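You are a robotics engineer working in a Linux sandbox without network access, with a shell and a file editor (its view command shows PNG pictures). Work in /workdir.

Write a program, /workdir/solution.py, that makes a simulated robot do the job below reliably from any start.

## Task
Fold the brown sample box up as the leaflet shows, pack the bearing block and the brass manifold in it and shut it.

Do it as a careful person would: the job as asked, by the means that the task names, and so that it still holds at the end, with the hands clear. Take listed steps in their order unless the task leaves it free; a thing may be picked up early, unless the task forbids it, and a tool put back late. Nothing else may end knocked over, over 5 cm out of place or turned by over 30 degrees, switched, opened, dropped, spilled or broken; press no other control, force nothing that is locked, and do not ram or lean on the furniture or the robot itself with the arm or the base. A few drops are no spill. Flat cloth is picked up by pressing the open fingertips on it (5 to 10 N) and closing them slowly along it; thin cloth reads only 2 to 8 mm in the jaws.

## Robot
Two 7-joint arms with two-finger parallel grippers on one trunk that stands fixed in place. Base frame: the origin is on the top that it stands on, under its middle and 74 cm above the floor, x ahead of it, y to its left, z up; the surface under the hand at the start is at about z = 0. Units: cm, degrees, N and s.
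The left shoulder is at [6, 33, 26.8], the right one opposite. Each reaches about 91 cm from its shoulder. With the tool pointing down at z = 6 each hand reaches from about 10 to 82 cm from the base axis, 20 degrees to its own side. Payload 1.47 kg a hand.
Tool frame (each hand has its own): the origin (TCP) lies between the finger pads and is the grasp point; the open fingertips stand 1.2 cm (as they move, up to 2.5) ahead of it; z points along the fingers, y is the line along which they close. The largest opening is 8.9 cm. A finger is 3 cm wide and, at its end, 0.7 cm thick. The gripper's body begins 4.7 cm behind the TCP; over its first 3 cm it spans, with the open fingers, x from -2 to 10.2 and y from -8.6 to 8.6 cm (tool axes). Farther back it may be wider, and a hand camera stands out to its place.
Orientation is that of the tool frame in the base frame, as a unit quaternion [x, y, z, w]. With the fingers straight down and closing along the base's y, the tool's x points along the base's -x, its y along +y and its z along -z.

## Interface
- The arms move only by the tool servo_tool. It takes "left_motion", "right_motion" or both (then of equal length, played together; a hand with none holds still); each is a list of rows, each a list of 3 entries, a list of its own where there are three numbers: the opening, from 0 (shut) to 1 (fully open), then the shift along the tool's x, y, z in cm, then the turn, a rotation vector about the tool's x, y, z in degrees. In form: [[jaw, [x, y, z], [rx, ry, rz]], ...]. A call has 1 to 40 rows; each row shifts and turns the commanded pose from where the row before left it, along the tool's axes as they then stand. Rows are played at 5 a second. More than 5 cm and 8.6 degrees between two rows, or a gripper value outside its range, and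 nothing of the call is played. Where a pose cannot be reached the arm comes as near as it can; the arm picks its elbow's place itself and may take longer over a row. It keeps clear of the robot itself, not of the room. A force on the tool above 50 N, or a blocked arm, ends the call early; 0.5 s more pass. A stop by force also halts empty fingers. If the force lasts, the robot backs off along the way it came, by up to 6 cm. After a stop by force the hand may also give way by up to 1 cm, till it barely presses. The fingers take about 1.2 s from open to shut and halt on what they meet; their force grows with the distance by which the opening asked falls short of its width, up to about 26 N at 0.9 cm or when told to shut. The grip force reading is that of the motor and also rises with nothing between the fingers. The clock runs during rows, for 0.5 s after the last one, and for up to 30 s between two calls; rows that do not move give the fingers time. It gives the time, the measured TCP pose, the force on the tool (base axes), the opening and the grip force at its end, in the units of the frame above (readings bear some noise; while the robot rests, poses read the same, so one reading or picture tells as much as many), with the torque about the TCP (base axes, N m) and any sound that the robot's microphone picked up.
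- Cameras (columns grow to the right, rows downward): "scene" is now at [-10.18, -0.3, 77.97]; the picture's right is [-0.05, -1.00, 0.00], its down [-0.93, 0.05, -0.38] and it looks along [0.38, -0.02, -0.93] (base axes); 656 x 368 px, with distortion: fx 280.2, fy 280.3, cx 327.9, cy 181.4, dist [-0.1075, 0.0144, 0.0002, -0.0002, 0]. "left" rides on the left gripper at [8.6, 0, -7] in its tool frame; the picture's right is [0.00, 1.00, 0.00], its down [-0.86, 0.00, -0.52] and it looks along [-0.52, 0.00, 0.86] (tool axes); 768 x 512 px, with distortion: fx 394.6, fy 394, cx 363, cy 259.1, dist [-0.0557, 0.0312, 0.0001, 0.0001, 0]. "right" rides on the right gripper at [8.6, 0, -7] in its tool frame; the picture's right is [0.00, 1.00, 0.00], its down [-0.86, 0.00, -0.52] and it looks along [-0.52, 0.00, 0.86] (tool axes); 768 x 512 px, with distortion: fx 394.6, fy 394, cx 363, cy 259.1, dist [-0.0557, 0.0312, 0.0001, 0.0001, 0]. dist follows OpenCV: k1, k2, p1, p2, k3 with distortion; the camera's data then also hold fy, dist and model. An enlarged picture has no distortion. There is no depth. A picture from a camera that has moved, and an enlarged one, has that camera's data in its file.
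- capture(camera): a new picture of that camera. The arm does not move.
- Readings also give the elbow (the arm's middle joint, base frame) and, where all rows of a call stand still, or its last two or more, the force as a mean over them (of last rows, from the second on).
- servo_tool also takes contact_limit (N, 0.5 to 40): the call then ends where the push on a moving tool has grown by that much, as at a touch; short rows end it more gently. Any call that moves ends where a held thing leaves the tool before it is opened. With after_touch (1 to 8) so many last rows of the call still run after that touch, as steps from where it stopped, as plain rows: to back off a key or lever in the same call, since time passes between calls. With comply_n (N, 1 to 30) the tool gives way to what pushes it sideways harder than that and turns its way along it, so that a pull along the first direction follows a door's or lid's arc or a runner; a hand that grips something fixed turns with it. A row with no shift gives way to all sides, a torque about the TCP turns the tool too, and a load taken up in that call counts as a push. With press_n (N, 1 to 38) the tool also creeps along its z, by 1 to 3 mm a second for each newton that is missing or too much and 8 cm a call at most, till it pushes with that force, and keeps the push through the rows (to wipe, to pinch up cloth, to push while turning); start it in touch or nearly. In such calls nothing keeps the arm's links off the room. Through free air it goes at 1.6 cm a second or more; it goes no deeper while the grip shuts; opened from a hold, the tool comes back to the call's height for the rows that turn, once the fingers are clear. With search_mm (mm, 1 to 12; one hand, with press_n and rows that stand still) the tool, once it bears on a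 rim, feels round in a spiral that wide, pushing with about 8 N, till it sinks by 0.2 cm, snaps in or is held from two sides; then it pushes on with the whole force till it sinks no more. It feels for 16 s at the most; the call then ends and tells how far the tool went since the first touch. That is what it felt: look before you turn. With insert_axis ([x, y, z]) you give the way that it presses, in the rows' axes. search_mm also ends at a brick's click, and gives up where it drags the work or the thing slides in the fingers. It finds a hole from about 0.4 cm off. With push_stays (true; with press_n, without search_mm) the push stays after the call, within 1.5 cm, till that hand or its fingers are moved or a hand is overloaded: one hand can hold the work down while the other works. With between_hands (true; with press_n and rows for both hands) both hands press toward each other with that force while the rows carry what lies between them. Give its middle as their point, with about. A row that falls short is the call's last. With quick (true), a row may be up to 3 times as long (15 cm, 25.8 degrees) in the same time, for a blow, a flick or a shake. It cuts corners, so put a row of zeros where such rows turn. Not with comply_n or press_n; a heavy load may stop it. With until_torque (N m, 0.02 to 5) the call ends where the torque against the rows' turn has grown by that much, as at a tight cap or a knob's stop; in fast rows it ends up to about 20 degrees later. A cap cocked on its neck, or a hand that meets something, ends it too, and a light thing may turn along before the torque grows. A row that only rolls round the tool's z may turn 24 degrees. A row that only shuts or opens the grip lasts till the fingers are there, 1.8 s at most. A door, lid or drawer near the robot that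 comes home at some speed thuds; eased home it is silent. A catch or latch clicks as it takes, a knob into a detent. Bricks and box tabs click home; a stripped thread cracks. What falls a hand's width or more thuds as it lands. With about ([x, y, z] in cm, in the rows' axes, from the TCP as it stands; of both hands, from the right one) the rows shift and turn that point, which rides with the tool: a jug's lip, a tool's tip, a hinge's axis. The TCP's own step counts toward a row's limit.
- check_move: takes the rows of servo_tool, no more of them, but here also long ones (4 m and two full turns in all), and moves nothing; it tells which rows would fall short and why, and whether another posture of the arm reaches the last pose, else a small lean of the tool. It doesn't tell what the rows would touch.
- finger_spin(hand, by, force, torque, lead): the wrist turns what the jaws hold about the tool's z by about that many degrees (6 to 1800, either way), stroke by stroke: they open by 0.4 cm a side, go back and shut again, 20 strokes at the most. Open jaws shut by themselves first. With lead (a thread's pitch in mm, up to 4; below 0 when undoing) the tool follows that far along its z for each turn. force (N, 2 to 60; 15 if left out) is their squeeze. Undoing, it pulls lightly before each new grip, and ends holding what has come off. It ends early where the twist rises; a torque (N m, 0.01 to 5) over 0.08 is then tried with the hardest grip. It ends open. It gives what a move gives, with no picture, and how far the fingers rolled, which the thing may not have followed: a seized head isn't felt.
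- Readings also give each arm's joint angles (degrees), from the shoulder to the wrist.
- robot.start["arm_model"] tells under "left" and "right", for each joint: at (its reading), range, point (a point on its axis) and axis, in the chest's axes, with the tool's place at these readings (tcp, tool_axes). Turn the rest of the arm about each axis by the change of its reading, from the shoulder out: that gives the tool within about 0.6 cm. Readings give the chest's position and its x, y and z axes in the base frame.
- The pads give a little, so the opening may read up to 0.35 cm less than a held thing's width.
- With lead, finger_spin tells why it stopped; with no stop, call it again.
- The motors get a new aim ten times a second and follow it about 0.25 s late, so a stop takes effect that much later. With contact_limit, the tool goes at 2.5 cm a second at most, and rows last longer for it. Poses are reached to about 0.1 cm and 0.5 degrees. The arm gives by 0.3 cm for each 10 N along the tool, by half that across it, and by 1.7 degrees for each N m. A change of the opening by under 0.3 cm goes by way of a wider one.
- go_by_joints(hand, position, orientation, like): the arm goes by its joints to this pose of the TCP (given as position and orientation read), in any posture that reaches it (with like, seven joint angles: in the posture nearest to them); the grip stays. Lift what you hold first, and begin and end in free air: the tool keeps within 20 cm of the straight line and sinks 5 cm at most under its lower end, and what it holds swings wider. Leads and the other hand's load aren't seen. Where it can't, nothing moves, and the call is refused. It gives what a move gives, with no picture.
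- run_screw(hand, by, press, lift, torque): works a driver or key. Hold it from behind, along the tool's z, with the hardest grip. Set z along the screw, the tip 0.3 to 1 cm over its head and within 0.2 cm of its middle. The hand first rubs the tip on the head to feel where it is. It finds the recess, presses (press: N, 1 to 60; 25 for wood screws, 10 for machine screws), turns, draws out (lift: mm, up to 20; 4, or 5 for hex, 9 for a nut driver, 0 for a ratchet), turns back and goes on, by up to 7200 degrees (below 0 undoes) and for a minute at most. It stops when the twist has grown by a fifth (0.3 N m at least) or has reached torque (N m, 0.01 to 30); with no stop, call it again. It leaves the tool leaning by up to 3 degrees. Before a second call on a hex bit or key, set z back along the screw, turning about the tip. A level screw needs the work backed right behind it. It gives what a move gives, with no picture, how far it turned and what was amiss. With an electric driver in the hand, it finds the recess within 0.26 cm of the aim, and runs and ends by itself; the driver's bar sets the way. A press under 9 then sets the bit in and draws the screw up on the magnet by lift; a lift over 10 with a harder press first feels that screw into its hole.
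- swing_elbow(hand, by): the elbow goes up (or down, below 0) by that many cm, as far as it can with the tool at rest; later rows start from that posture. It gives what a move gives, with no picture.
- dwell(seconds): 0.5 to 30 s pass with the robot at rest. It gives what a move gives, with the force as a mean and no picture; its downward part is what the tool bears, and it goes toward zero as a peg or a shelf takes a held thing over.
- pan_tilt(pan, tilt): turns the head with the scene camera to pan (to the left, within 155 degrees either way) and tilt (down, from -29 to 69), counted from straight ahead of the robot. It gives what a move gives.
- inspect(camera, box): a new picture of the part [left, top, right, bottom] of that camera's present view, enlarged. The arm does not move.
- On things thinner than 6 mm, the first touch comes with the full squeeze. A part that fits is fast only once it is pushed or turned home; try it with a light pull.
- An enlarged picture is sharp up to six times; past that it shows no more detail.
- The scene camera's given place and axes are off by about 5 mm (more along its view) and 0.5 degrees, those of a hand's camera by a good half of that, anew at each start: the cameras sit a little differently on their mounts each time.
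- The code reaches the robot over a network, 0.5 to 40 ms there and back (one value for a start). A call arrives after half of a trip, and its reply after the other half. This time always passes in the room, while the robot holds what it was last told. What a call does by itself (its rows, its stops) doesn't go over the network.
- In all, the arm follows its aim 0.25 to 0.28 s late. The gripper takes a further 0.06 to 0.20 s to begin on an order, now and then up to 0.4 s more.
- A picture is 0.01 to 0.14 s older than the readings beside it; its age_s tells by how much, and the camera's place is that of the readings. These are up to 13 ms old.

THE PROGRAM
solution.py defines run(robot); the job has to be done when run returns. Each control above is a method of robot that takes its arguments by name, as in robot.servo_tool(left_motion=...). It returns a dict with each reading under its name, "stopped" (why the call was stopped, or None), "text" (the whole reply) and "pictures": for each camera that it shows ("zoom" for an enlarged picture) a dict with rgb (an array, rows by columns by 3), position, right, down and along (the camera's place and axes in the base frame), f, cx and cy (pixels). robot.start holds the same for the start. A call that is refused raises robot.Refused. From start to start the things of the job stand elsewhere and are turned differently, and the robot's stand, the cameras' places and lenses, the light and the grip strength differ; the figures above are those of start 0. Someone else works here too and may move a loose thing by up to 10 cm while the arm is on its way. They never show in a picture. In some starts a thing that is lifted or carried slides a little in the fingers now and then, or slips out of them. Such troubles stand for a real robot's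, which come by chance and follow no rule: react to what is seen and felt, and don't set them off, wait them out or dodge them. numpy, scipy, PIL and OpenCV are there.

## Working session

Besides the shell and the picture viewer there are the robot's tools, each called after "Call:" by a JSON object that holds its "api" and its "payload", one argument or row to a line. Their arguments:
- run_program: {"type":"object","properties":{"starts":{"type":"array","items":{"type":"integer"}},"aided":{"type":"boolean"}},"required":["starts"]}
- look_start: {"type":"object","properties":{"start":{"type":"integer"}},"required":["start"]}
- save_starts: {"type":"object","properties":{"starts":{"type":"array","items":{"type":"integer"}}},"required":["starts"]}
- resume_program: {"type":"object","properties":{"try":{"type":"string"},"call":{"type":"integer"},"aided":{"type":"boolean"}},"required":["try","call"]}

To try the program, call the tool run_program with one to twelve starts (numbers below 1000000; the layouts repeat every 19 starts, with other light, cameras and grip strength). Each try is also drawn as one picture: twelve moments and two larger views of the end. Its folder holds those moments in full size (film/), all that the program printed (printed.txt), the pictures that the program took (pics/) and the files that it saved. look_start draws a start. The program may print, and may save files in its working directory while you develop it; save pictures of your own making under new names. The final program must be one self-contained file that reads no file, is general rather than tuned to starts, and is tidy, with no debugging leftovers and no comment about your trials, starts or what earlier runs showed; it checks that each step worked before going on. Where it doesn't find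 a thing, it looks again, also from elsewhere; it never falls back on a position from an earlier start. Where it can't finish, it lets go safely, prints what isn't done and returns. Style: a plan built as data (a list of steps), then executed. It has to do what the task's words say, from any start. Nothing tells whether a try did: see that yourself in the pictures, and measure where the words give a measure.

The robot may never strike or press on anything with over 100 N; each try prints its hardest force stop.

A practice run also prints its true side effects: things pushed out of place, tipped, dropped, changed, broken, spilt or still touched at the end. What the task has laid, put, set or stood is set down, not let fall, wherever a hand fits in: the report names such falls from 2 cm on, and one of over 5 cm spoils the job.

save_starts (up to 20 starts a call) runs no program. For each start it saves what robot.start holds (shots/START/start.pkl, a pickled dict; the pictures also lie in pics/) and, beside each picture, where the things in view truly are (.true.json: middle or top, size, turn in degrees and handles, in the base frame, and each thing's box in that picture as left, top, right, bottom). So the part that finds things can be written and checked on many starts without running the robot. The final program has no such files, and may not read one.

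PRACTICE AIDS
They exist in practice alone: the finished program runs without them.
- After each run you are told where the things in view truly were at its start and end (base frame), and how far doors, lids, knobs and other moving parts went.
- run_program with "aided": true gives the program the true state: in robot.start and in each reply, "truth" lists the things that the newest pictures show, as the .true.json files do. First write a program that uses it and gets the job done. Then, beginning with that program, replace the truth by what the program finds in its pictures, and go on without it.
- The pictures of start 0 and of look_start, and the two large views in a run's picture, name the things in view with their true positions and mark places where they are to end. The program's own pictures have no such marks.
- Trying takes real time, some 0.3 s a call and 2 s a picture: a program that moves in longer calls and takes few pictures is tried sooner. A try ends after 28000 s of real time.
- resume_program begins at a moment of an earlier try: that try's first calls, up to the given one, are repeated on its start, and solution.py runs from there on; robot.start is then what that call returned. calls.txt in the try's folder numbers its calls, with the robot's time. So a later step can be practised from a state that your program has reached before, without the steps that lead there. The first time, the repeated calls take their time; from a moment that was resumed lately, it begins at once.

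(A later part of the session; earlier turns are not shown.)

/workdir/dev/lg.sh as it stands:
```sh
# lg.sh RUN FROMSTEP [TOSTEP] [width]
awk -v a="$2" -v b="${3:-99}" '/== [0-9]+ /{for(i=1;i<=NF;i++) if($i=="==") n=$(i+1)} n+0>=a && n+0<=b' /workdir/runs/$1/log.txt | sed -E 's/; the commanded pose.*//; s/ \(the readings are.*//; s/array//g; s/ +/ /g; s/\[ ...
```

```bash
cd /workdir; sh dev/lg.sh 067_start29 13 15 200 | head -90
```

```text
 494 == 13 roll the inner wall over the ears call 278 real 710
 510 curled r tip [0.17 -4.39 2.2] err [0.16 0.41 0.31] F [0 3 6] w 0.0 [38 -6 12 160 12 21 41]
 521 [62r] f=52 i=55
 521 <62> box (27.2 -2.5 -1.8) err -0.00 0.16 0.2 f=48 s=57 i=18 sh 1.00
 521 <62> box (27.2 -2.5 -1.8) err -0.00 0.16 0.2 sh 1.00
 521 == 14 click the tabs home call 284 real 740
 532 roll r tip [0.07 -5.65 4.34] err [0.05 0.01 0.63] F [-8 -7 18] w 5.57 [41 -12 8 161 10 27 42]
 534 roll r tip [0.07 -5.99 2.92] err [0.06 -0.21 0.22] F [-1 -10 11] w 5.24 [41 -9 8 162 9 24 43]
 536 roll r tip [0.05 -6.18 2.12] err [0.05 -0.08 0.31] F [-1 -8 9] w 4.74 [40 -7 9 161 7 23 45]
 537 roll r tip [0.07 -6.51 1.11] err [0.07 0.01 0.07] F [0 -4 4] w 3.91 [40 -4 9 161 4 22 47]
 539 roll r tip [0.08 -7.13 0.73] err [0.08 -0.17 0.21] F [1 -10 8] w 2.5 [39 -4 9 162 5 21 46]
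 540 roll r tip [0.08 -7.56 0.58] err [0.08 -0.19 0.08] F [0 -8 5] w 1.71 [39 -4 9 161 1 23 49]
 542 roll r tip [0.03 -7.85 0.84] err [0.04 -0.19 -0.21] F [3 -7 -5] w 1.04 [38 -5 9 162 2 23 48]
 546 pinch r tip [0.07 -7.91 0.72] err [0.08 -0.05 -0.12] F [-1 -6 -5] w 0.9 [38 -5 9 162 2 23 48]
 556 press r tip [0.09 -7.35 5.81] err [0.08 0.33 0.71] F [-4 -3 19] w 0.0 [39 -15 9 160 5 35 46]
 561 press r tip [3.02 -7.58 5.29] err [0.02 0.11 0.19] F [-1 0 5] w 0.0 [36 -10 8 157 3 34 43]
 567 press r tip [-2.84 -7.57 5.21] err [0.16 0.11 0.11] F [0 1 4] w 0.0 [40 -18 13 164 7 34 48]
 572 [63r] nfe=84 f=41 i=70
 572 <63> box (27.2 -2.5 -1.8) err -0.01 0.08 0.2 f=37 s=86 i=1 sh 1.00
 572 <63> box (27.2 -2.5 -1.8) err 0.00 0.11 0.2 sh 1.00
 572 TROUBLE the tabs have not clicked home
 572 l tip [-0.05 5.41 0.32] err [0.35 -0.38 0.73] F [-2 1 30] w 0.02 [144 -26 -105 167 7 -11 26]
 572 r tip [-0.03 -22.02 24.98] err [-0.01 0.02 -0.02] F [1 1 0] w 0.0 [10 -54 8 150 7 84 106]
 580 [64l] s=30
 580 <65> box (27.2 -2.4 -1.9) err -0.01 0.18 0.1 sh 1.00
 580 <65> box (27.2 -2.4 -1.9) err -0.01 0.18 0.1 sh 1.00
 587 bear l tip [27.16 2.98 0.37] err [-0.19 -0.12 0.07] F [-3 3 11] w 0.02 [143 -25 -101 166 17 -8 18]
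 589 bear l tip [27.18 2.97 0.35] err [-0.07 -0.23 0.34] F [-4 3 19] w 0.02 [143 -26 -101 166 17 -9 18]
 590 bear l tip [27.17 2.98 0.33] err [0.07 -0.33 0.57] F [-2 0 23] w 0.02 [144 -26 -101 166 17 -10 17]
 592 bear l tip [27.15 2.97 0.31] err [0.13 -0.35 0.7] F [-1 1 27] w 0.02 [144 -26 -102 166 17 -10 17]
 592 holds l tip [-0.21 5.38 0.31] err [0.14 -0.34 0.7] F [-2 1 27] w 0.02 [144 -26 -102 166 17 -10 17]
 592 <66> box (27.2 -2.5 -1.8) err -0.04 0.12 0.2 sh 1.00
 592 <66> box (27.2 -2.5 -1.8) err -0.04 0.13 0.2 sh 1.00
 600 >> stopped in row 5 (right hand): the held thing left the tool
 603 roll r tip [0.05 -5.75 3.76] err [0.06 -0.12 0.05] F [1 -7 6] w 5.05 [44 -11 4 162 11 25 41]
 604 >> stopped in row 5 (right hand): the held thing left the tool
 606 roll r tip [-0. -5.99 3.04] err [0. -0.22 0.34] F [-2 -6 10] w 5.37 [44 -9 5 162 9 24 43]
 608 roll r tip [-0. -6.27 2.23] err [-0.01 -0.2 0.42] F [-2 -5 9] w 5.19 [43 -7 6 162 7 23 44]
 610 roll r tip [0.05 -6.19 1.44] err [0.04 0.27 0.4] F [-4 2 7] w 4.92 [43 -5 6 162 6 21 46]
 612 roll r tip [0.14 -6.35 1.] err [0.12 0.6 0.48] F [-6 10 7] w 4.62 [43 -4 6 161 4 21 47]
 612 TROUBLE the inner wall is wedged
 612 l tip [-0.08 5.47 0.32] err [0.24 -0.29 0.7] F [-3 0 28] w 0.02 [144 -27 -102 166 17 -10 17]
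 612 r tip [0.14 -6.35 1.] err [0.12 0.6 0.48] F [-6 10 7] w 4.62 [43 -4 6 161 4 21 47]
 619 PRINT Not done: click the tabs home; fold the back wall; fold the far wing; fold the near wing; fold the f
 619 END call 339 real 852
```

```bash
cd /workdir; sh dev/lg.sh 066_start13 13 15 200 | head -50; echo; sh dev/lg.sh 067_start25 0 2 200 | head -60
```

```text
 465 == 13 roll the inner wall over the ears call 274 real 1179
 466 bear l tip [27.24 2.9 0.34] err [0.41 -0.39 0.73] F [0 1 29] w 0.01 [148 -23 -114 167 -18 -13 47]
 482 curled r tip [0.1 -4.46 2.15] err [0.1 0.33 0.26] F [-2 3 3] w 0.01 [56 -5 -7 160 8 21 42]
 493 [58r] f=52 i=30
 493 <58> box (27.2 -2.8 -0.3) err -0.02 -0.08 -0.3 f=50 s=57 i=26 sh 1.00
 493 <58> box (27.2 -2.8 -0.3) err -0.02 -0.08 -0.3 sh 1.00
 493 == 14 click the tabs home call 281 real 1258
 502 roll r tip [0.04 -5.63 4.28] err [0.03 0.02 0.57] F [-5 -6 15] w 5.92 [58 -12 -11 162 2 26 45]
 504 roll r tip [0.06 -5.71 3.13] err [0.04 0.04 0.43] F [-4 -3 10] w 5.77 [59 -9 -11 162 3 24 45]
 506 roll r tip [0.08 -5.77 2.14] err [0.07 0.29 0.32] F [-3 2 6] w 5.28 [59 -7 -11 162 3 22 45]
 507 roll r tip [0.06 -6.16 1.03] err [0.05 0.32 -0.01] F [-1 7 0] w 4.23 [59 -4 -11 161 2 21 46]
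 509 roll r tip [0.05 -7.27 0.56] err [0.06 -0.31 0.04] F [1 -5 1] w 2.02 [58 -4 -12 162 2 21 46]
 510 roll r tip [0.04 -7.41 0.44] err [0.04 -0.05 -0.06] F [1 -2 0] w 1.71 [57 -4 -11 161 -2 22 49]
 512 roll r tip [0.03 -7.63 0.99] err [0.03 0.02 -0.06] F [1 0 -3] w 1.11 [57 -5 -11 162 -2 23 49]
 515 pinch r tip [0.01 -7.81 0.71] err [0.01 0.06 -0.13] F [1 1 -4] w 0.92 [57 -5 -11 162 -2 23 49]
 525 >> heard: click, click
 525 press r tip [0.02 -7.54 5.78] err [0.02 0.14 0.68] F [-6 -4 17] w 0.0 [55 -16 -9 160 -4 35 50]
 530 [59r] fw=89 nw=89 i=95 f=90 s=84 ffe=90 nfe=90
 530 <59> box (27.2 -3.0 -0.5) err 0.08 -0.28 -0.5 nw=90 fw=90 f=104 s=86 i=93 sh 1.00
 530 <59> box (27.2 -3.0 -0.5) err 0.08 -0.28 -0.5 f=107 sh 1.00
 530 == 15 fold the back wall call 302 real 1363
 535 elbow l tip [27.13 7.79 19.75] err [-0.02 -0.08 -0.11] F [0 0 0] w 0.01 [45 -46 -8 163 23 46 24]
 539 <61> box (27.2 -2.4 -0.4) err 0.05 0.15 -0.4 f=113 bo=-2 sh 1.00
 539 <61> box (27.2 -2.4 -0.4) err 0.05 0.15 -0.4 sh 1.00
 539 drag [('left', (0, 21, 0), ([0., 0., -1.]))] [26. -16. -0.41]
 546 <63> box (27.1 -2.6 -0.7) err 0.01 -0.02 -0.7 sh 0.97
 549 pressed l tip [27.35 18.34 0.25] err [0. -0.04 0.3] F [-3 2 13] w 0.01 [30 -13 6 171 4 21 31]
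 557 dragged l tip [25.84 2.19 0.26] err [-0.07 -0.16 0.31] F [1 5 14] w 0.01 [39 6 18 150 -4 24 60]
 558 <65> box (26.8 -15.9 0.4) err -0.03 -0.06 -0.6 sh 0.90
 558 drag [('left', (0, 21, 0), ([0., 0., -1.]))] [26. -16. 0.39]
 562 pressed l tip [26.65 4.97 0.26] err [0.02 -0.17 0.31] F [-2 4 11] w 0.01 [38 3 15 154 -2 23 55]
 563 dragged l tip [25.67 4.63 0.27] err [0.23 -0.28 0.32] F [4 2 8] w 0.01 [39 2 16 155 -2 22 57]
 565 <67> box (26.2 -16.1 0.8) err -0.00 -0.01 -0.2 sh 0.92
 571 <69> box (26.3 -15.9 1.1) err 0.08 0.16 0.1 sh 1.00
 571 <69> box (26.3 -15.9 1.1) err 0.08 0.16 0.1 sh 1.00
 584 tray r tip [8.66 1.39 1.71] err [0.02 -0.04 -0.01] F [0 0 0] w 0.27 [85 -90 -108 156 -82 50 -39]
 605 [70l] b=33
 605 <71> box (26.4 -15.8 0.9) err -0.02 -0.02 -0.1 fw=92 f=137 bo=32 sh 0.94
 605 <71> box (26.5 -15.8 0.9) err -0.02 -0.02 -0.1 f=144 sh 0.93

 0 == 0 look over the table call 0 real 0
 4 by joints right [45. 8. 6. 79. -1. 93. -130.] [-29. -62. -4. 134. 13. 81. -30.]
 10 by joints left [-52. -15. 27. 102. 7. 91. 154.] [-29. -62. -4. 134. 13. 81. -30.]
 21 <5> leaflet (45.9 9.3 -43.0) err -0.25 0.17 0.0 
 21 <5> rail (46.4 -24.8 -45.0) 
 21 <5> box (24.8 30.0 -34.7) err 0.10 0.27 1.3 
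 21 <5> stapler (16.8 -13.0 33.5) 
 21 <5> bearing block (36.5 -20.8 55.2) err -0.16 0.07 0.2 
 21 <5> manifold (58.7 42.3 -40.8) err -0.08 0.31 0.2 
 21 == 1 move the leaflet away call 19 real 29
 21 leaflet to [67.14 10.61 -45.] 44.20554318237523
 21 slide right [3.5 -20. 22.67] [-0.35 0.71 -0.61] [0.35 0.71 0.61] [67.14 10.61 -45.]
 26 elbow l tip [57.48 16.87 41.35] err [-0.03 -0.12 -0.11] F [0 0 0] w 0.0 [-30 -17 44 107 5 55 14]
 30 elbow r tip [57.28 -17.18 41.39] err [-0.24 -0.18 -0.07] F [0 0 0] w 0.02 [-29 -18 43 108 5 55 14]
 33 LOST leaflet 0.00
 33 TROUBLE the leaflet is not where it was
 33 l tip [-2.4 32.55 37.4] err [-0.21 -0.02 -0.06] F [0 -1 0] w 0.0 [-28 -29 -14 126 16 60 -47]
 33 r tip [31. -29.54 25.99] err [-0.05 -0.03 -0.09] F [0 1 0] w 5.52 [9 -52 1 165 60 57 -54]
 38 <9> leaflet (45.9 9.2 -43.3) err -0.21 0.05 -0.3 
 38 leaflet to [67.14 10.61 -45.] 44.20554318237523
 38 slide right [3.5 -20. 22.67] [-0.35 0.71 -0.61] [0.35 0.71 0.61] [67.14 10.61 -45.]
 44 LOST leaflet 0.00
 44 TROUBLE the leaflet is not where it was
 44 l tip [-2.36 32.55 37.29] err [-0.16 -0.01 -0.17] F [0 0 0] w 0.0 [-28 -29 -14 126 16 59 -47]
 44 r tip [30.86 -29.53 25.91] err [-0.16 0.05 -0.17] F [1 -1 0] w 5.55 [8 -53 3 165 61 57 -55]
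 44 PRINT Not done: move the leaflet away; clear the work area; lay the blank out; fold up the near side wall;
 44 END call 34 real 56
```

```bash
cd /workdir; for r in 067_start29 067_start24 067_start20 066_start13 066_start0; do echo "## $r"; sh dev/lg.sh $r 12 14 170 | grep -vE "bear|elbow" | head -24; done
```

```text
## 067_start29
 437 == 12 fold up the front wall call 249 real 639
 443 <58> box (27.3 -2.6 -1.3) err 0.05 0.14 -0.3 f=-3 sh 1.00
 443 <58> box (27.3 -2.6 -1.3) err 0.05 0.14 -0.3 sh 1.00
 457 holds l tip [-0.04 5.33 0.31] err [0.34 -0.42 0.76] F [-1 0 29] w 0.02 [145 -26 -105 167 6 -11 26]
 457 <59> box (27.3 -2.9 -1.3) err -0.01 -0.09 -0.3 f=-0 sh 1.00
 457 <59> box (27.3 -2.9 -1.3) err -0.01 -0.09 -0.3 sh 1.00
 463 touch 0.04 r tip [3.36 0.15 0.18] err [0.22 0.14 0.01] F [10 2 5] w 4.19 [32 -16 -2 176 12 18 20]
 467 lifted r tip [1.81 -0.04 3.93] err [0.25 -0.03 0.03] F [11 0 5] w 4.21 [31 -27 2 174 10 30 25]
 472 [60r] s=4
 472 <60> box (27.2 -2.8 -1.7) err 0.03 -0.15 0.3 s=5 i=8 sh 1.00
 472 <60> box (27.2 -2.8 -1.7) err 0.03 -0.15 0.3 sh 1.00
 484 front r tip [-4.35 -0.03 9.67] err [0.01 -0.04 0.02] F [1 0 1] w 4.03 [41 -22 8 160 16 35 38]
 494 [61r] f=48 s=8
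 494 <61> box (27.2 -2.7 -1.8) err 0.01 -0.02 0.2 f=46 s=9 i=10 sh 1.00
 494 <61> box (27.2 -2.7 -1.8) err 0.01 -0.02 0.2 sh 1.00
 494 == 13 roll the inner wall over the ears call 278 real 710
 510 curled r tip [0.17 -4.39 2.2] err [0.16 0.41 0.31] F [0 3 6] w 0.0 [38 -6 12 160 12 21 41]
 521 [62r] f=52 i=55
 521 <62> box (27.2 -2.5 -1.8) err -0.00 0.16 0.2 f=48 s=57 i=18 sh 1.00
 521 <62> box (27.2 -2.5 -1.8) err -0.00 0.16 0.2 sh 1.00
 521 == 14 click the tabs home call 284 real 740
 532 roll r tip [0.07 -5.65 4.34] err [0.05 0.01 0.63] F [-8 -7 18] w 5.57 [41 -12 8 161 10 27 42]
 534 roll r tip [0.07 -5.99 2.92] err [0.06 -0.21 0.22] F [-1 -10 11] w 5.24 [41 -9 8 162 9 24 43]
 536 roll r tip [0.05 -6.18 2.12] err [0.05 -0.08 0.31] F [-1 -8 9] w 4.74 [40 -7 9 161 7 23 45]
## 067_start24
 433 == 12 fold up the front wall call 251 real 655
 440 <60> box (27.1 -2.4 0.1) err 0.01 0.13 0.1 f=-2 sh 1.00
 440 <60> box (27.1 -2.4 0.1) err 0.01 0.13 0.1 sh 1.00
 452 holds l tip [-0.13 5.29 0.31] err [0.13 -0.51 0.69] F [-2 -2 27] w 0.0 [145 -25 -106 168 5 -13 29]
 452 <61> box (27.1 -2.7 -0.1) err 0.04 -0.21 -0.1 f=0 sh 1.00
 452 <61> box (27.1 -2.7 -0.1) err 0.04 -0.21 -0.1 sh 1.00
 458 touch 0.04 r tip [3.31 -0. 0.19] err [0.18 -0.01 0.02] F [4 -1 6] w 4.09 [34 -16 -4 176 12 18 19]
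 463 lifted r tip [1.52 -0.18 3.95] err [0.35 -0.17 0.05] F [13 -1 8] w 4.35 [32 -26 1 173 9 30 25]
 469 <62> box (27.1 -2.6 -0.4) err 0.08 -0.24 -0.4 f=-1 s=5 i=8 sh 1.00
 469 <62> box (27.1 -2.6 -0.4) err 0.08 -0.24 -0.4 sh 1.00
 479 front r tip [-4.35 -0.04 9.6] err [0. -0.03 -0.05] F [3 0 1] w 4.04 [43 -21 6 160 15 35 37]
 489 [63r] f=48 s=3
 489 <63> box (27.1 -2.5 -0.6) err 0.08 -0.07 -0.6 f=46 s=9 i=10 sh 1.00
 489 <63> box (27.1 -2.5 -0.6) err 0.08 -0.07 -0.6 sh 1.00
 489 == 13 roll the inner wall over the ears call 278 real 723
 509 curled r tip [0.13 -4.4 2.29] err [0.11 0.39 0.4] F [0 4 6] w 0.0 [38 -6 13 160 12 21 40]
 520 [64r] f=52 i=57 s=29
 520 <64> box (27.1 -2.6 -0.6) err 0.07 -0.25 -0.6 f=51 s=57 i=22 sh 1.00
 520 <64> box (27.1 -2.6 -0.6) err 0.07 -0.25 -0.6 sh 1.00
 520 == 14 click the tabs home call 287 real 758
 536 roll r tip [0.08 -5.6 4.07] err [0.07 0.03 0.36] F [0 -6 8] w 5.56 [42 -11 7 162 11 26 40]
 538 roll r tip [0.07 -5.72 2.86] err [0.06 0.02 0.16] F [-1 -4 4] w 5.2 [42 -9 7 162 11 23 40]
 540 roll r tip [0.08 -5.79 2.2] err [0.07 0.25 0.38] F [-1 2 5] w 4.83 [41 -7 8 162 9 22 42]
 541 roll r tip [0.12 -6.07 1.15] err [0.1 0.41 0.11] F [0 8 0] w 4.0 [40 -4 8 161 5 22 44]
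## 067_start20
 520 == 12 fold up the front wall call 334 real 775
 527 <104> box (27.3 -2.4 0.5) err -0.03 0.17 -0.5 f=-3 sh 1.00
 527 <104> box (27.3 -2.4 0.5) err -0.03 0.17 -0.5 sh 1.00
 540 holds l tip [-0.01 5.22 0.33] err [0.31 -0.44 0.82] F [-1 1 30] w 0.01 [146 -25 -108 168 0 -13 33]
 540 <105> box (27.3 -2.7 0.3) err 0.03 0.05 -0.7 f=0 sh 1.00
 540 <105> box (27.3 -2.7 0.3) err 0.04 0.05 -0.7 sh 1.00
 546 touch 0.04 r tip [3.43 0. 0.19] err [0.3 0. 0.02] F [12 3 5] w 4.23 [33 -16 -4 175 12 18 18]
 550 lifted r tip [1.9 -0.11 3.88] err [0.27 -0.1 -0.02] F [13 -1 7] w 4.23 [31 -25 0 173 9 30 24]
 555 <106> box (27.3 -2.7 0.1) err 0.01 -0.07 0.1 f=-2 s=5 i=8 sh 1.00
 555 <106> box (27.3 -2.7 0.1) err 0.01 -0.07 0.1 sh 1.00
 568 front r tip [-4.44 -0.05 9.82] err [-0.08 -0.05 0.17] F [1 0 2] w 4.05 [42 -21 7 159 16 36 36]
 578 [107r] f=44 s=4
 578 <107> box (27.3 -2.4 -0.2) err 0.14 0.13 -0.2 nw=86 f=42 s=9 i=10 sh 0.98
 578 <107> box (27.3 -2.2 -0.3) err 0.13 0.30 -0.3 f=40 sh 0.98
 578 == 13 roll the inner wall over the ears call 362 real 839
 595 curled r tip [0.12 -4.43 2.2] err [0.1 0.37 0.31] F [0 3 6] w 0.0 [38 -5 12 159 12 21 40]
 606 [108r] f=51 i=56
 606 <108> box (27.2 -2.5 -0.3) err 0.02 -0.01 -0.3 f=50 s=57 i=21 sh 1.00
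 606 <108> box (27.2 -2.5 -0.3) err 0.02 -0.01 -0.3 sh 1.00
 606 == 14 click the tabs home call 369 real 870
 616 roll r tip [-0.05 -5.68 4.09] err [-0.06 -0.03 0.38] F [-2 -7 12] w 5.6 [42 -11 7 161 10 26 40]
 619 roll r tip [-0.03 -5.86 2.95] err [-0.04 -0.1 0.25] F [-1 -8 9] w 5.27 [42 -9 7 162 10 24 40]
 620 roll r tip [-0.02 -6.02 2.13] err [-0.03 0.05 0.32] F [-3 -2 8] w 4.83 [42 -7 8 161 8 23 42]
 622 roll r tip [-0.02 -6.23 1.18] err [-0.04 0.26 0.14] F [-1 4 3] w 4.18 [41 -4 8 161 4 22 45]
## 066_start13
 408 == 12 fold up the front wall call 245 real 1023
 415 <54> box (27.2 -2.6 0.2) err 0.02 0.20 0.2 sh 1.00
 415 <54> box (27.2 -2.6 0.2) err 0.02 0.20 0.2 f=-2 sh 1.00
 428 holds l tip [0.03 5.42 0.31] err [0.35 -0.4 0.76] F [-1 0 31] w 0.01 [148 -23 -115 167 -18 -13 47]
 428 <55> box (27.2 -2.9 0.2) err 0.01 -0.06 0.2 f=1 sh 1.00
 428 <55> box (27.2 -2.9 0.2) err 0.01 -0.06 0.2 sh 1.00
 435 touch 0.00 r tip [3.34 0.03 0.18] err [0.2 0.03 0.04] F [10 1 6] w 4.23 [45 -17 -20 176 -3 18 28]
 440 lifted r tip [1.85 -0.11 3.89] err [0.27 -0.1 0.02] F [11 -1 5] w 4.23 [43 -26 -16 174 -4 30 33]
 445 [56r] s=6
 445 <56> box (27.2 -2.8 -0.1) err 0.00 -0.11 -0.1 s=5 i=8 sh 1.00
 445 <56> box (27.2 -2.8 -0.1) err 0.00 -0.11 -0.1 sh 1.00
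 455 front r tip [-4.32 -0.05 9.61] err [0.04 -0.05 -0.04] F [1 1 1] w 4.05 [57 -22 -10 160 6 34 43]
 465 [57r] f=48 s=9
 465 <57> box (27.2 -2.8 -0.2) err -0.01 -0.09 -0.2 f=47 s=9 i=10 sh 1.00
 465 <57> box (27.2 -2.8 -0.2) err -0.01 -0.08 -0.2 sh 1.00
 465 == 13 roll the inner wall over the ears call 274 real 1179
 482 curled r tip [0.1 -4.46 2.15] err [0.1 0.33 0.26] F [-2 3 3] w 0.01 [56 -5 -7 160 8 21 42]
 493 [58r] f=52 i=30
 493 <58> box (27.2 -2.8 -0.3) err -0.02 -0.08 -0.3 f=50 s=57 i=26 sh 1.00
 493 <58> box (27.2 -2.8 -0.3) err -0.02 -0.08 -0.3 sh 1.00
 493 == 14 click the tabs home call 281 real 1258
 502 roll r tip [0.04 -5.63 4.28] err [0.03 0.02 0.57] F [-5 -6 15] w 5.92 [58 -12 -11 162 2 26 45]
 504 roll r tip [0.06 -5.71 3.13] err [0.04 0.04 0.43] F [-4 -3 10] w 5.77 [59 -9 -11 162 3 24 45]
 506 roll r tip [0.08 -5.77 2.14] err [0.07 0.29 0.32] F [-3 2 6] w 5.28 [59 -7 -11 162 3 22 45]
## 066_start0
 469 == 12 fold up the front wall call 277 real 1184
 476 <59> box (27.4 -2.0 0.7) err 0.02 0.22 -0.3 f=-3 sh 1.00
 476 <59> box (27.4 -2.0 0.7) err 0.02 0.22 -0.3 sh 1.00
 490 holds l tip [0.05 5.35 0.33] err [0.41 -0.38 0.92] F [0 2 31] w 0.01 [144 -25 -107 168 -1 -13 33]
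 490 <60> box (27.5 -2.2 0.6) err 0.05 0.03 -0.4 f=0 sh 1.00
 490 <60> box (27.5 -2.2 0.6) err 0.05 0.03 -0.4 sh 1.00
 498 touch -0.16 r tip [3.33 0.16 0.17] err [0.18 0.16 0.19] F [15 0 12] w 4.34 [47 -15 -21 174 -3 18 28]
 503 lifted r tip [2.11 0.01 3.62] err [0.22 0.01 -0.09] F [13 0 6] w 4.26 [44 -24 -17 173 -4 28 32]
 508 <61> box (27.4 -2.2 0.5) err -0.02 -0.13 0.5 f=-3 s=5 i=8 sh 1.00
 508 <61> box (27.4 -2.2 0.5) err -0.02 -0.13 0.5 sh 1.00
 520 front r tip [-4.38 -0.11 9.56] err [-0.03 -0.11 -0.09] F [3 0 0] w 4.11 [59 -20 -12 159 5 34 44]
 530 [62r] f=49 s=3
 530 <62> box (27.4 -1.8 0.1) err -0.03 0.23 0.1 fw=85 f=45 s=9 i=10 sh 1.00
 530 <62> box (27.4 -1.8 0.1) err -0.03 0.24 0.1 sh 1.00
 530 == 13 roll the inner wall over the ears call 308 real 1348
 549 curled r tip [0.12 -4.34 2.17] err [0.1 0.45 0.28] F [-1 3 2] w 0.0 [58 -4 -7 159 8 21 43]
 560 [63r] f=52 i=32
 560 <63> box (27.4 -2.1 0.1) err -0.02 -0.07 0.1 f=51 s=57 i=23 sh 1.00
 560 <63> box (27.4 -2.1 0.1) err -0.02 -0.08 0.1 sh 1.00
 560 == 14 click the tabs home call 316 real 1430
 569 roll r tip [-0.03 -5.65 4.13] err [-0.04 -0. 0.42] F [-7 -7 14] w 5.87 [61 -11 -13 161 2 26 46]
 572 roll r tip [-0.04 -5.7 2.92] err [-0.04 0.06 0.22] F [-4 -5 7] w 5.68 [61 -8 -13 161 3 24 45]
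 573 roll r tip [-0.03 -5.82 1.87] err [-0.04 0.23 0.05] F [-3 1 2] w 5.06 [62 -5 -13 160 3 22 46]
 575 roll r tip [-0.01 -6.44 1.] err [-0.01 0.02 -0.04] F [-2 -1 0] w 3.51 [61 -4 -13 160 3 21 45]
```

```bash
cd /workdir; ls runs/066_start13 runs/067_start29 | head -30; ls runs/066_start13/*.py 2>/dev/null && diff runs/066_start13/solution.py solution.py | head -220
```

```text
runs/066_start13:
calls.txt
film
film.png
log.txt
p01.pkl
p01.png
p02.pkl
p02.png
p03.pkl
p03.png
p04.pkl
p04.png
p05.pkl
p05.png
p06.pkl
p06.png
p07.pkl
p07.png
p08.pkl
p08.png
p09.pkl
p09.png
p10.pkl
p10.png
p100.pkl
p100.png
p101.pkl
p101.png
p102.pkl
runs/066_start13/solution.py
399a400
>         values[3:3 + len(hinges)] = values[3:3 + len(hinges)].clip(-25, 120)
408,413c409,414
< def guess_hinge(thing, views, hinge):
<     """Sets the hinge roughly to the angle at which the silhouette covers the thing's colour best."""
<     def cover(angle):
<         return sum(np.vdot(view.silhouette(thing, {**thing.angles, hinge: angle}), view.scores[thing.shape.colour])
<                    for view in views) - 2 * abs(angle - thing.angles.get(hinge, 0))
<     thing.angles = {**thing.angles, hinge: max([thing.angles.get(hinge, 0), *range(0, 111, 10)], key=cover)}
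---
> def guess_angles(thing, views, changes):
>     """Makes that change of the hinges' angles, if any, with which the silhouette covers the thing's colour best."""
>     def cover(angles):
>         return (sum(np.vdot(view.silhouette(thing, angles), view.scores[thing.shape.colour]) for view in views)
>                 - 2 * sum(abs(angle - thing.angles.get(hinge, 0)) for hinge, angle in angles.items()))
>     thing.angles = max([{**thing.angles, **change} for change in ({}, *changes)], key=cover)
642c643,644
<             self.raise_elbow()
---
>             self.rig.call('swing_elbow', hand=self.name, by=30)
>             show(self, 'elbow')  #D
655,663c657,660
<     def raise_elbow(self):
<         if abs(self.reading('joint angles')[2]) > 35:
<             self.rig.call('swing_elbow', hand=self.name, by=30)
<             show(self, 'elbow')  #D
< 
<     def settle(self, pose):
<         """Goes to the pose and returns by how much the tool has stayed short of it."""
<         self.move(pose, rest=2)
<         return pose.p - self.pose.p
---
>     def centre_elbow(self):
>         joints = self.arm.posture(self.aim)
>         if joints is not None and np.abs(joints - self.reading('joint angles')).max() < 60:
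>             self.go_by_joints(self.aim, joints)
675c672
<             self.shift(-self.aim.p[2] * Z, step=1, contact_limit=5)
---
>             self.shift(-self.aim.p[2] * Z, step=0.5, contact_limit=5)
732c729
<             for hand in sorted(self.rig.hands, key=lambda hand: -hand.side * hand.aim.p[1]):
---
>             for hand in sorted(self.rig.hands, key=lambda hand: hand.side * hand.aim.p[1]):
851,852c848
<         if other.aim.p[2] < 40 or other.side * other.aim.p[1] < 35:
<             self.table.look_out(other)
---
>         self.table.look_out(other, LOOKOUTS[2])
868c864
<             if not 20 < np.linalg.norm(target.origin - hand.arm.foot) < 72:
---
>             if not 20 < np.linalg.norm(target.origin - hand.arm.foot) < 72 or hand.side * target.y < -22:
905a902
>         table.views(hand.name); log('   GRASP', thing.name, DEV['k'])  #D
909,910c906,909
<         hand.move(*(pose._replace(opening=0) for pose in (*way, raised(end, end.p[2] + 1.5))), step=3, carrying=True)
<         hand.shift(-1.6 * Z, step=0.4, contact_limit=5, carrying=True)
---
>         hand.move(*(pose._replace(opening=0) for pose in (*way, raised(end, min(way[-1].p[2], end.p[2] + 8)))), step=3, carrying=True)
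>         for newtons in (5, 12):
>             if hand.aim.p[2] > end.p[2] + 0.5:
>                 hand.shift((end.p[2] - 0.1 - hand.aim.p[2]) * Z, step=0.4, contact_limit=newtons, carrying=True)
970c969
<         if not box.angles.get('bottom'):
---
>         if box.angles.get('bottom', 0) < 5:
1032c1031
<             steps = int(2.5 * travel) + 2
---
>             steps = int(3 * travel) + 2
1123a1123
>         self.locked = False
1139c1139,1142
<         standing = [name for name in ('far wall', 'near wall', 'front', 'bottom', 'back') if self.angle(name)]
---
>         crease = self.angle('bottom') + self.angle('back')
>         if 10 < crease < 60 and not self.hold:
>             guess_angles(box, views, [{'bottom': crease, 'back': 0}, {'bottom': 0, 'back': crease}])
>         springy = [name for name in (('bottom', 'back') if self.locked else ('far wall', 'near wall', 'front')) if self.angle(name) > 5]
1142,1143c1145,1146
<                 guess_hinge(box, views, hinge)
<             found = self.table.follow(box, views, sorted({*standing, *self.unsure}))
---
>                 guess_angles(box, views, [{hinge: angle} for angle in range(0, 111, 10)])
>             found = self.table.follow(box, views, sorted({*springy, *self.unsure}))
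1151c1154
<         slack = (2, 8) if self.angle('bottom') else (1, 3.5)
---
>         slack = (2, 8) if self.angle('bottom') + self.angle('back') > 10 else (1, 3.5)
1169,1173c1172,1178
<         touch = self.box.place.tool(spot, down(0, hold.lean, 90), opening=0)
<         hand.move(raised(backed(touch, 10), 22), backed(touch, 6))
<         if hold != LEFT_HOLD:
<             hand.raise_elbow()
<         hand.move(backed(touch, 2), backed(touch, 0.7), touch, rest=3)
---
>         hinge, lid_up = np.array([0, 8.15, CARD / 2]), max(0, self.angle('back'))
>         arc = [self.box.place.tool(hinge + turn(X, angle) @ (spot - hinge), down(0, hold.lean, 90), opening=0)
>                for angle in np.linspace(lid_up, 0, 1 + int(lid_up / 3))]
>         hand.move(raised(backed(arc[0], 10), 22))
>         if hand is self.rig.right:
>             hand.centre_elbow()
>         hand.move(backed(arc[0], 6), backed(arc[0], 2), backed(arc[0], 0.7), *arc, rest=3)
1174a1180
>         self.box.angles.update(bottom=self.angle('bottom') + lid_up, back=0)
1198,1201c1204,1206
<         for height, newtons in ((0.04, 12), (-0.03, 14), (0.1, 14), (-0.1, 16)):
<             hand.move(pad_at(length + 0.8, 1))
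<             low = height + np.clip(hand.settle(pad_at(length + 0.7, 0.35))[2], -0.2, 0.2)
<             hand.move(*(pad_at(length + gap, low) for gap in (0.6, 0.1, -0.45)), rest=3)
---
>         low = 0.04
>         for newtons in (13, 14, 15, 16, 16, 16):
>             hand.move(pad_at(length + 0.8, 0.6), *(pad_at(length + gap, low) for gap in (0.7, 0.1, -0.45)), rest=3)
1202a1208,1211
>             height = hand.at(pad_end(R, X, 4))[2]
>             if height > 0.17:
>                 low = max(-0.25, low - height + 0.08)
>                 continue
1384a1394,1395
>         self.locked = True
>         self.box.angles.update({name: 90 for name, angle in self.box.angles.items() if angle > 60})
1409c1420
<         """Creases the back wall by standing the tray on it. The box is left lying on its back wall and lid."""
---
>         """Creases the back wall by standing the tray on it. The box may then rest on its lid as well as on its bottom."""
1411,1413c1422,1424
<         self.tip_tray((88, 48), seconds=2)
<         self.look({'bottom': 31})
<         if self.angle('bottom') < 20:
---
>         self.tip_tray((88, 38), seconds=2)
>         self.look({'bottom': 33, 'back': 0})
>         if self.angle('bottom') + self.angle('back') < 20:
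1479a1491
>         self.box.angles.update(back=88, lid=92)
1717c1729
<         table.bare = S['bare']; job.hold = S['hold'] and Hold(*S['hold']); job.set_aside = [table.things[i] for i in S['aside']]
---
>         table.bare = S['bare']; job.hold = S['hold'] and Hold(*S['hold']); job.locked = number > 14; job.set_aside = [table.things[i] for i in S['aside']]
```

```bash
cd /workdir; for r in runs/*/; do n=$(basename $r); if [ -f $r/log.txt ] && grep -q curled $r/log.txt; then echo "## $n"; grep -A3 curled $r/log.txt | cut -c1-150 | sed -e 's/  */ /g' | grep -E "curled|\[[0-9]+[rl]\]" | head -3; fi; done 2>/dev/null | tail -70
```

```text
## 066_start0
 549 curled r tip [ 0.12 -4.34 2.17] err [0.1 0.45 0.28] F [-1 3 2] w 0.0 [ 58 -4 -7 159 8 21 43]
 560 [63r] f=52 i=32
## 066_start13
 482 curled r tip [ 0.1 -4.46 2.15] err [0.1 0.33 0.26] F [-2 3 3] w 0.01 [ 56 -5 -7 160 8 21 42]
 493 [58r] f=52 i=30
## 067_start20
 595 curled r tip [ 0.12 -4.43 2.2 ] err [0.1 0.37 0.31] F [0 3 6] w 0.0 [ 38 -5 12 159 12 21 40]
 606 [108r] f=51 i=56
## 067_start24
 509 curled r tip [ 0.13 -4.4 2.29] err [0.11 0.39 0.4 ] F [0 4 6] w 0.0 [ 38 -6 13 160 12 21 40]
 520 [64r] f=52 i=57 s=29
## 067_start29
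 510 curled r tip [ 0.17 -4.39 2.2 ] err [0.16 0.41 0.31] F [0 3 6] w 0.0 [ 38 -6 12 160 12 21 41]
 521 [62r] f=52 i=55
```

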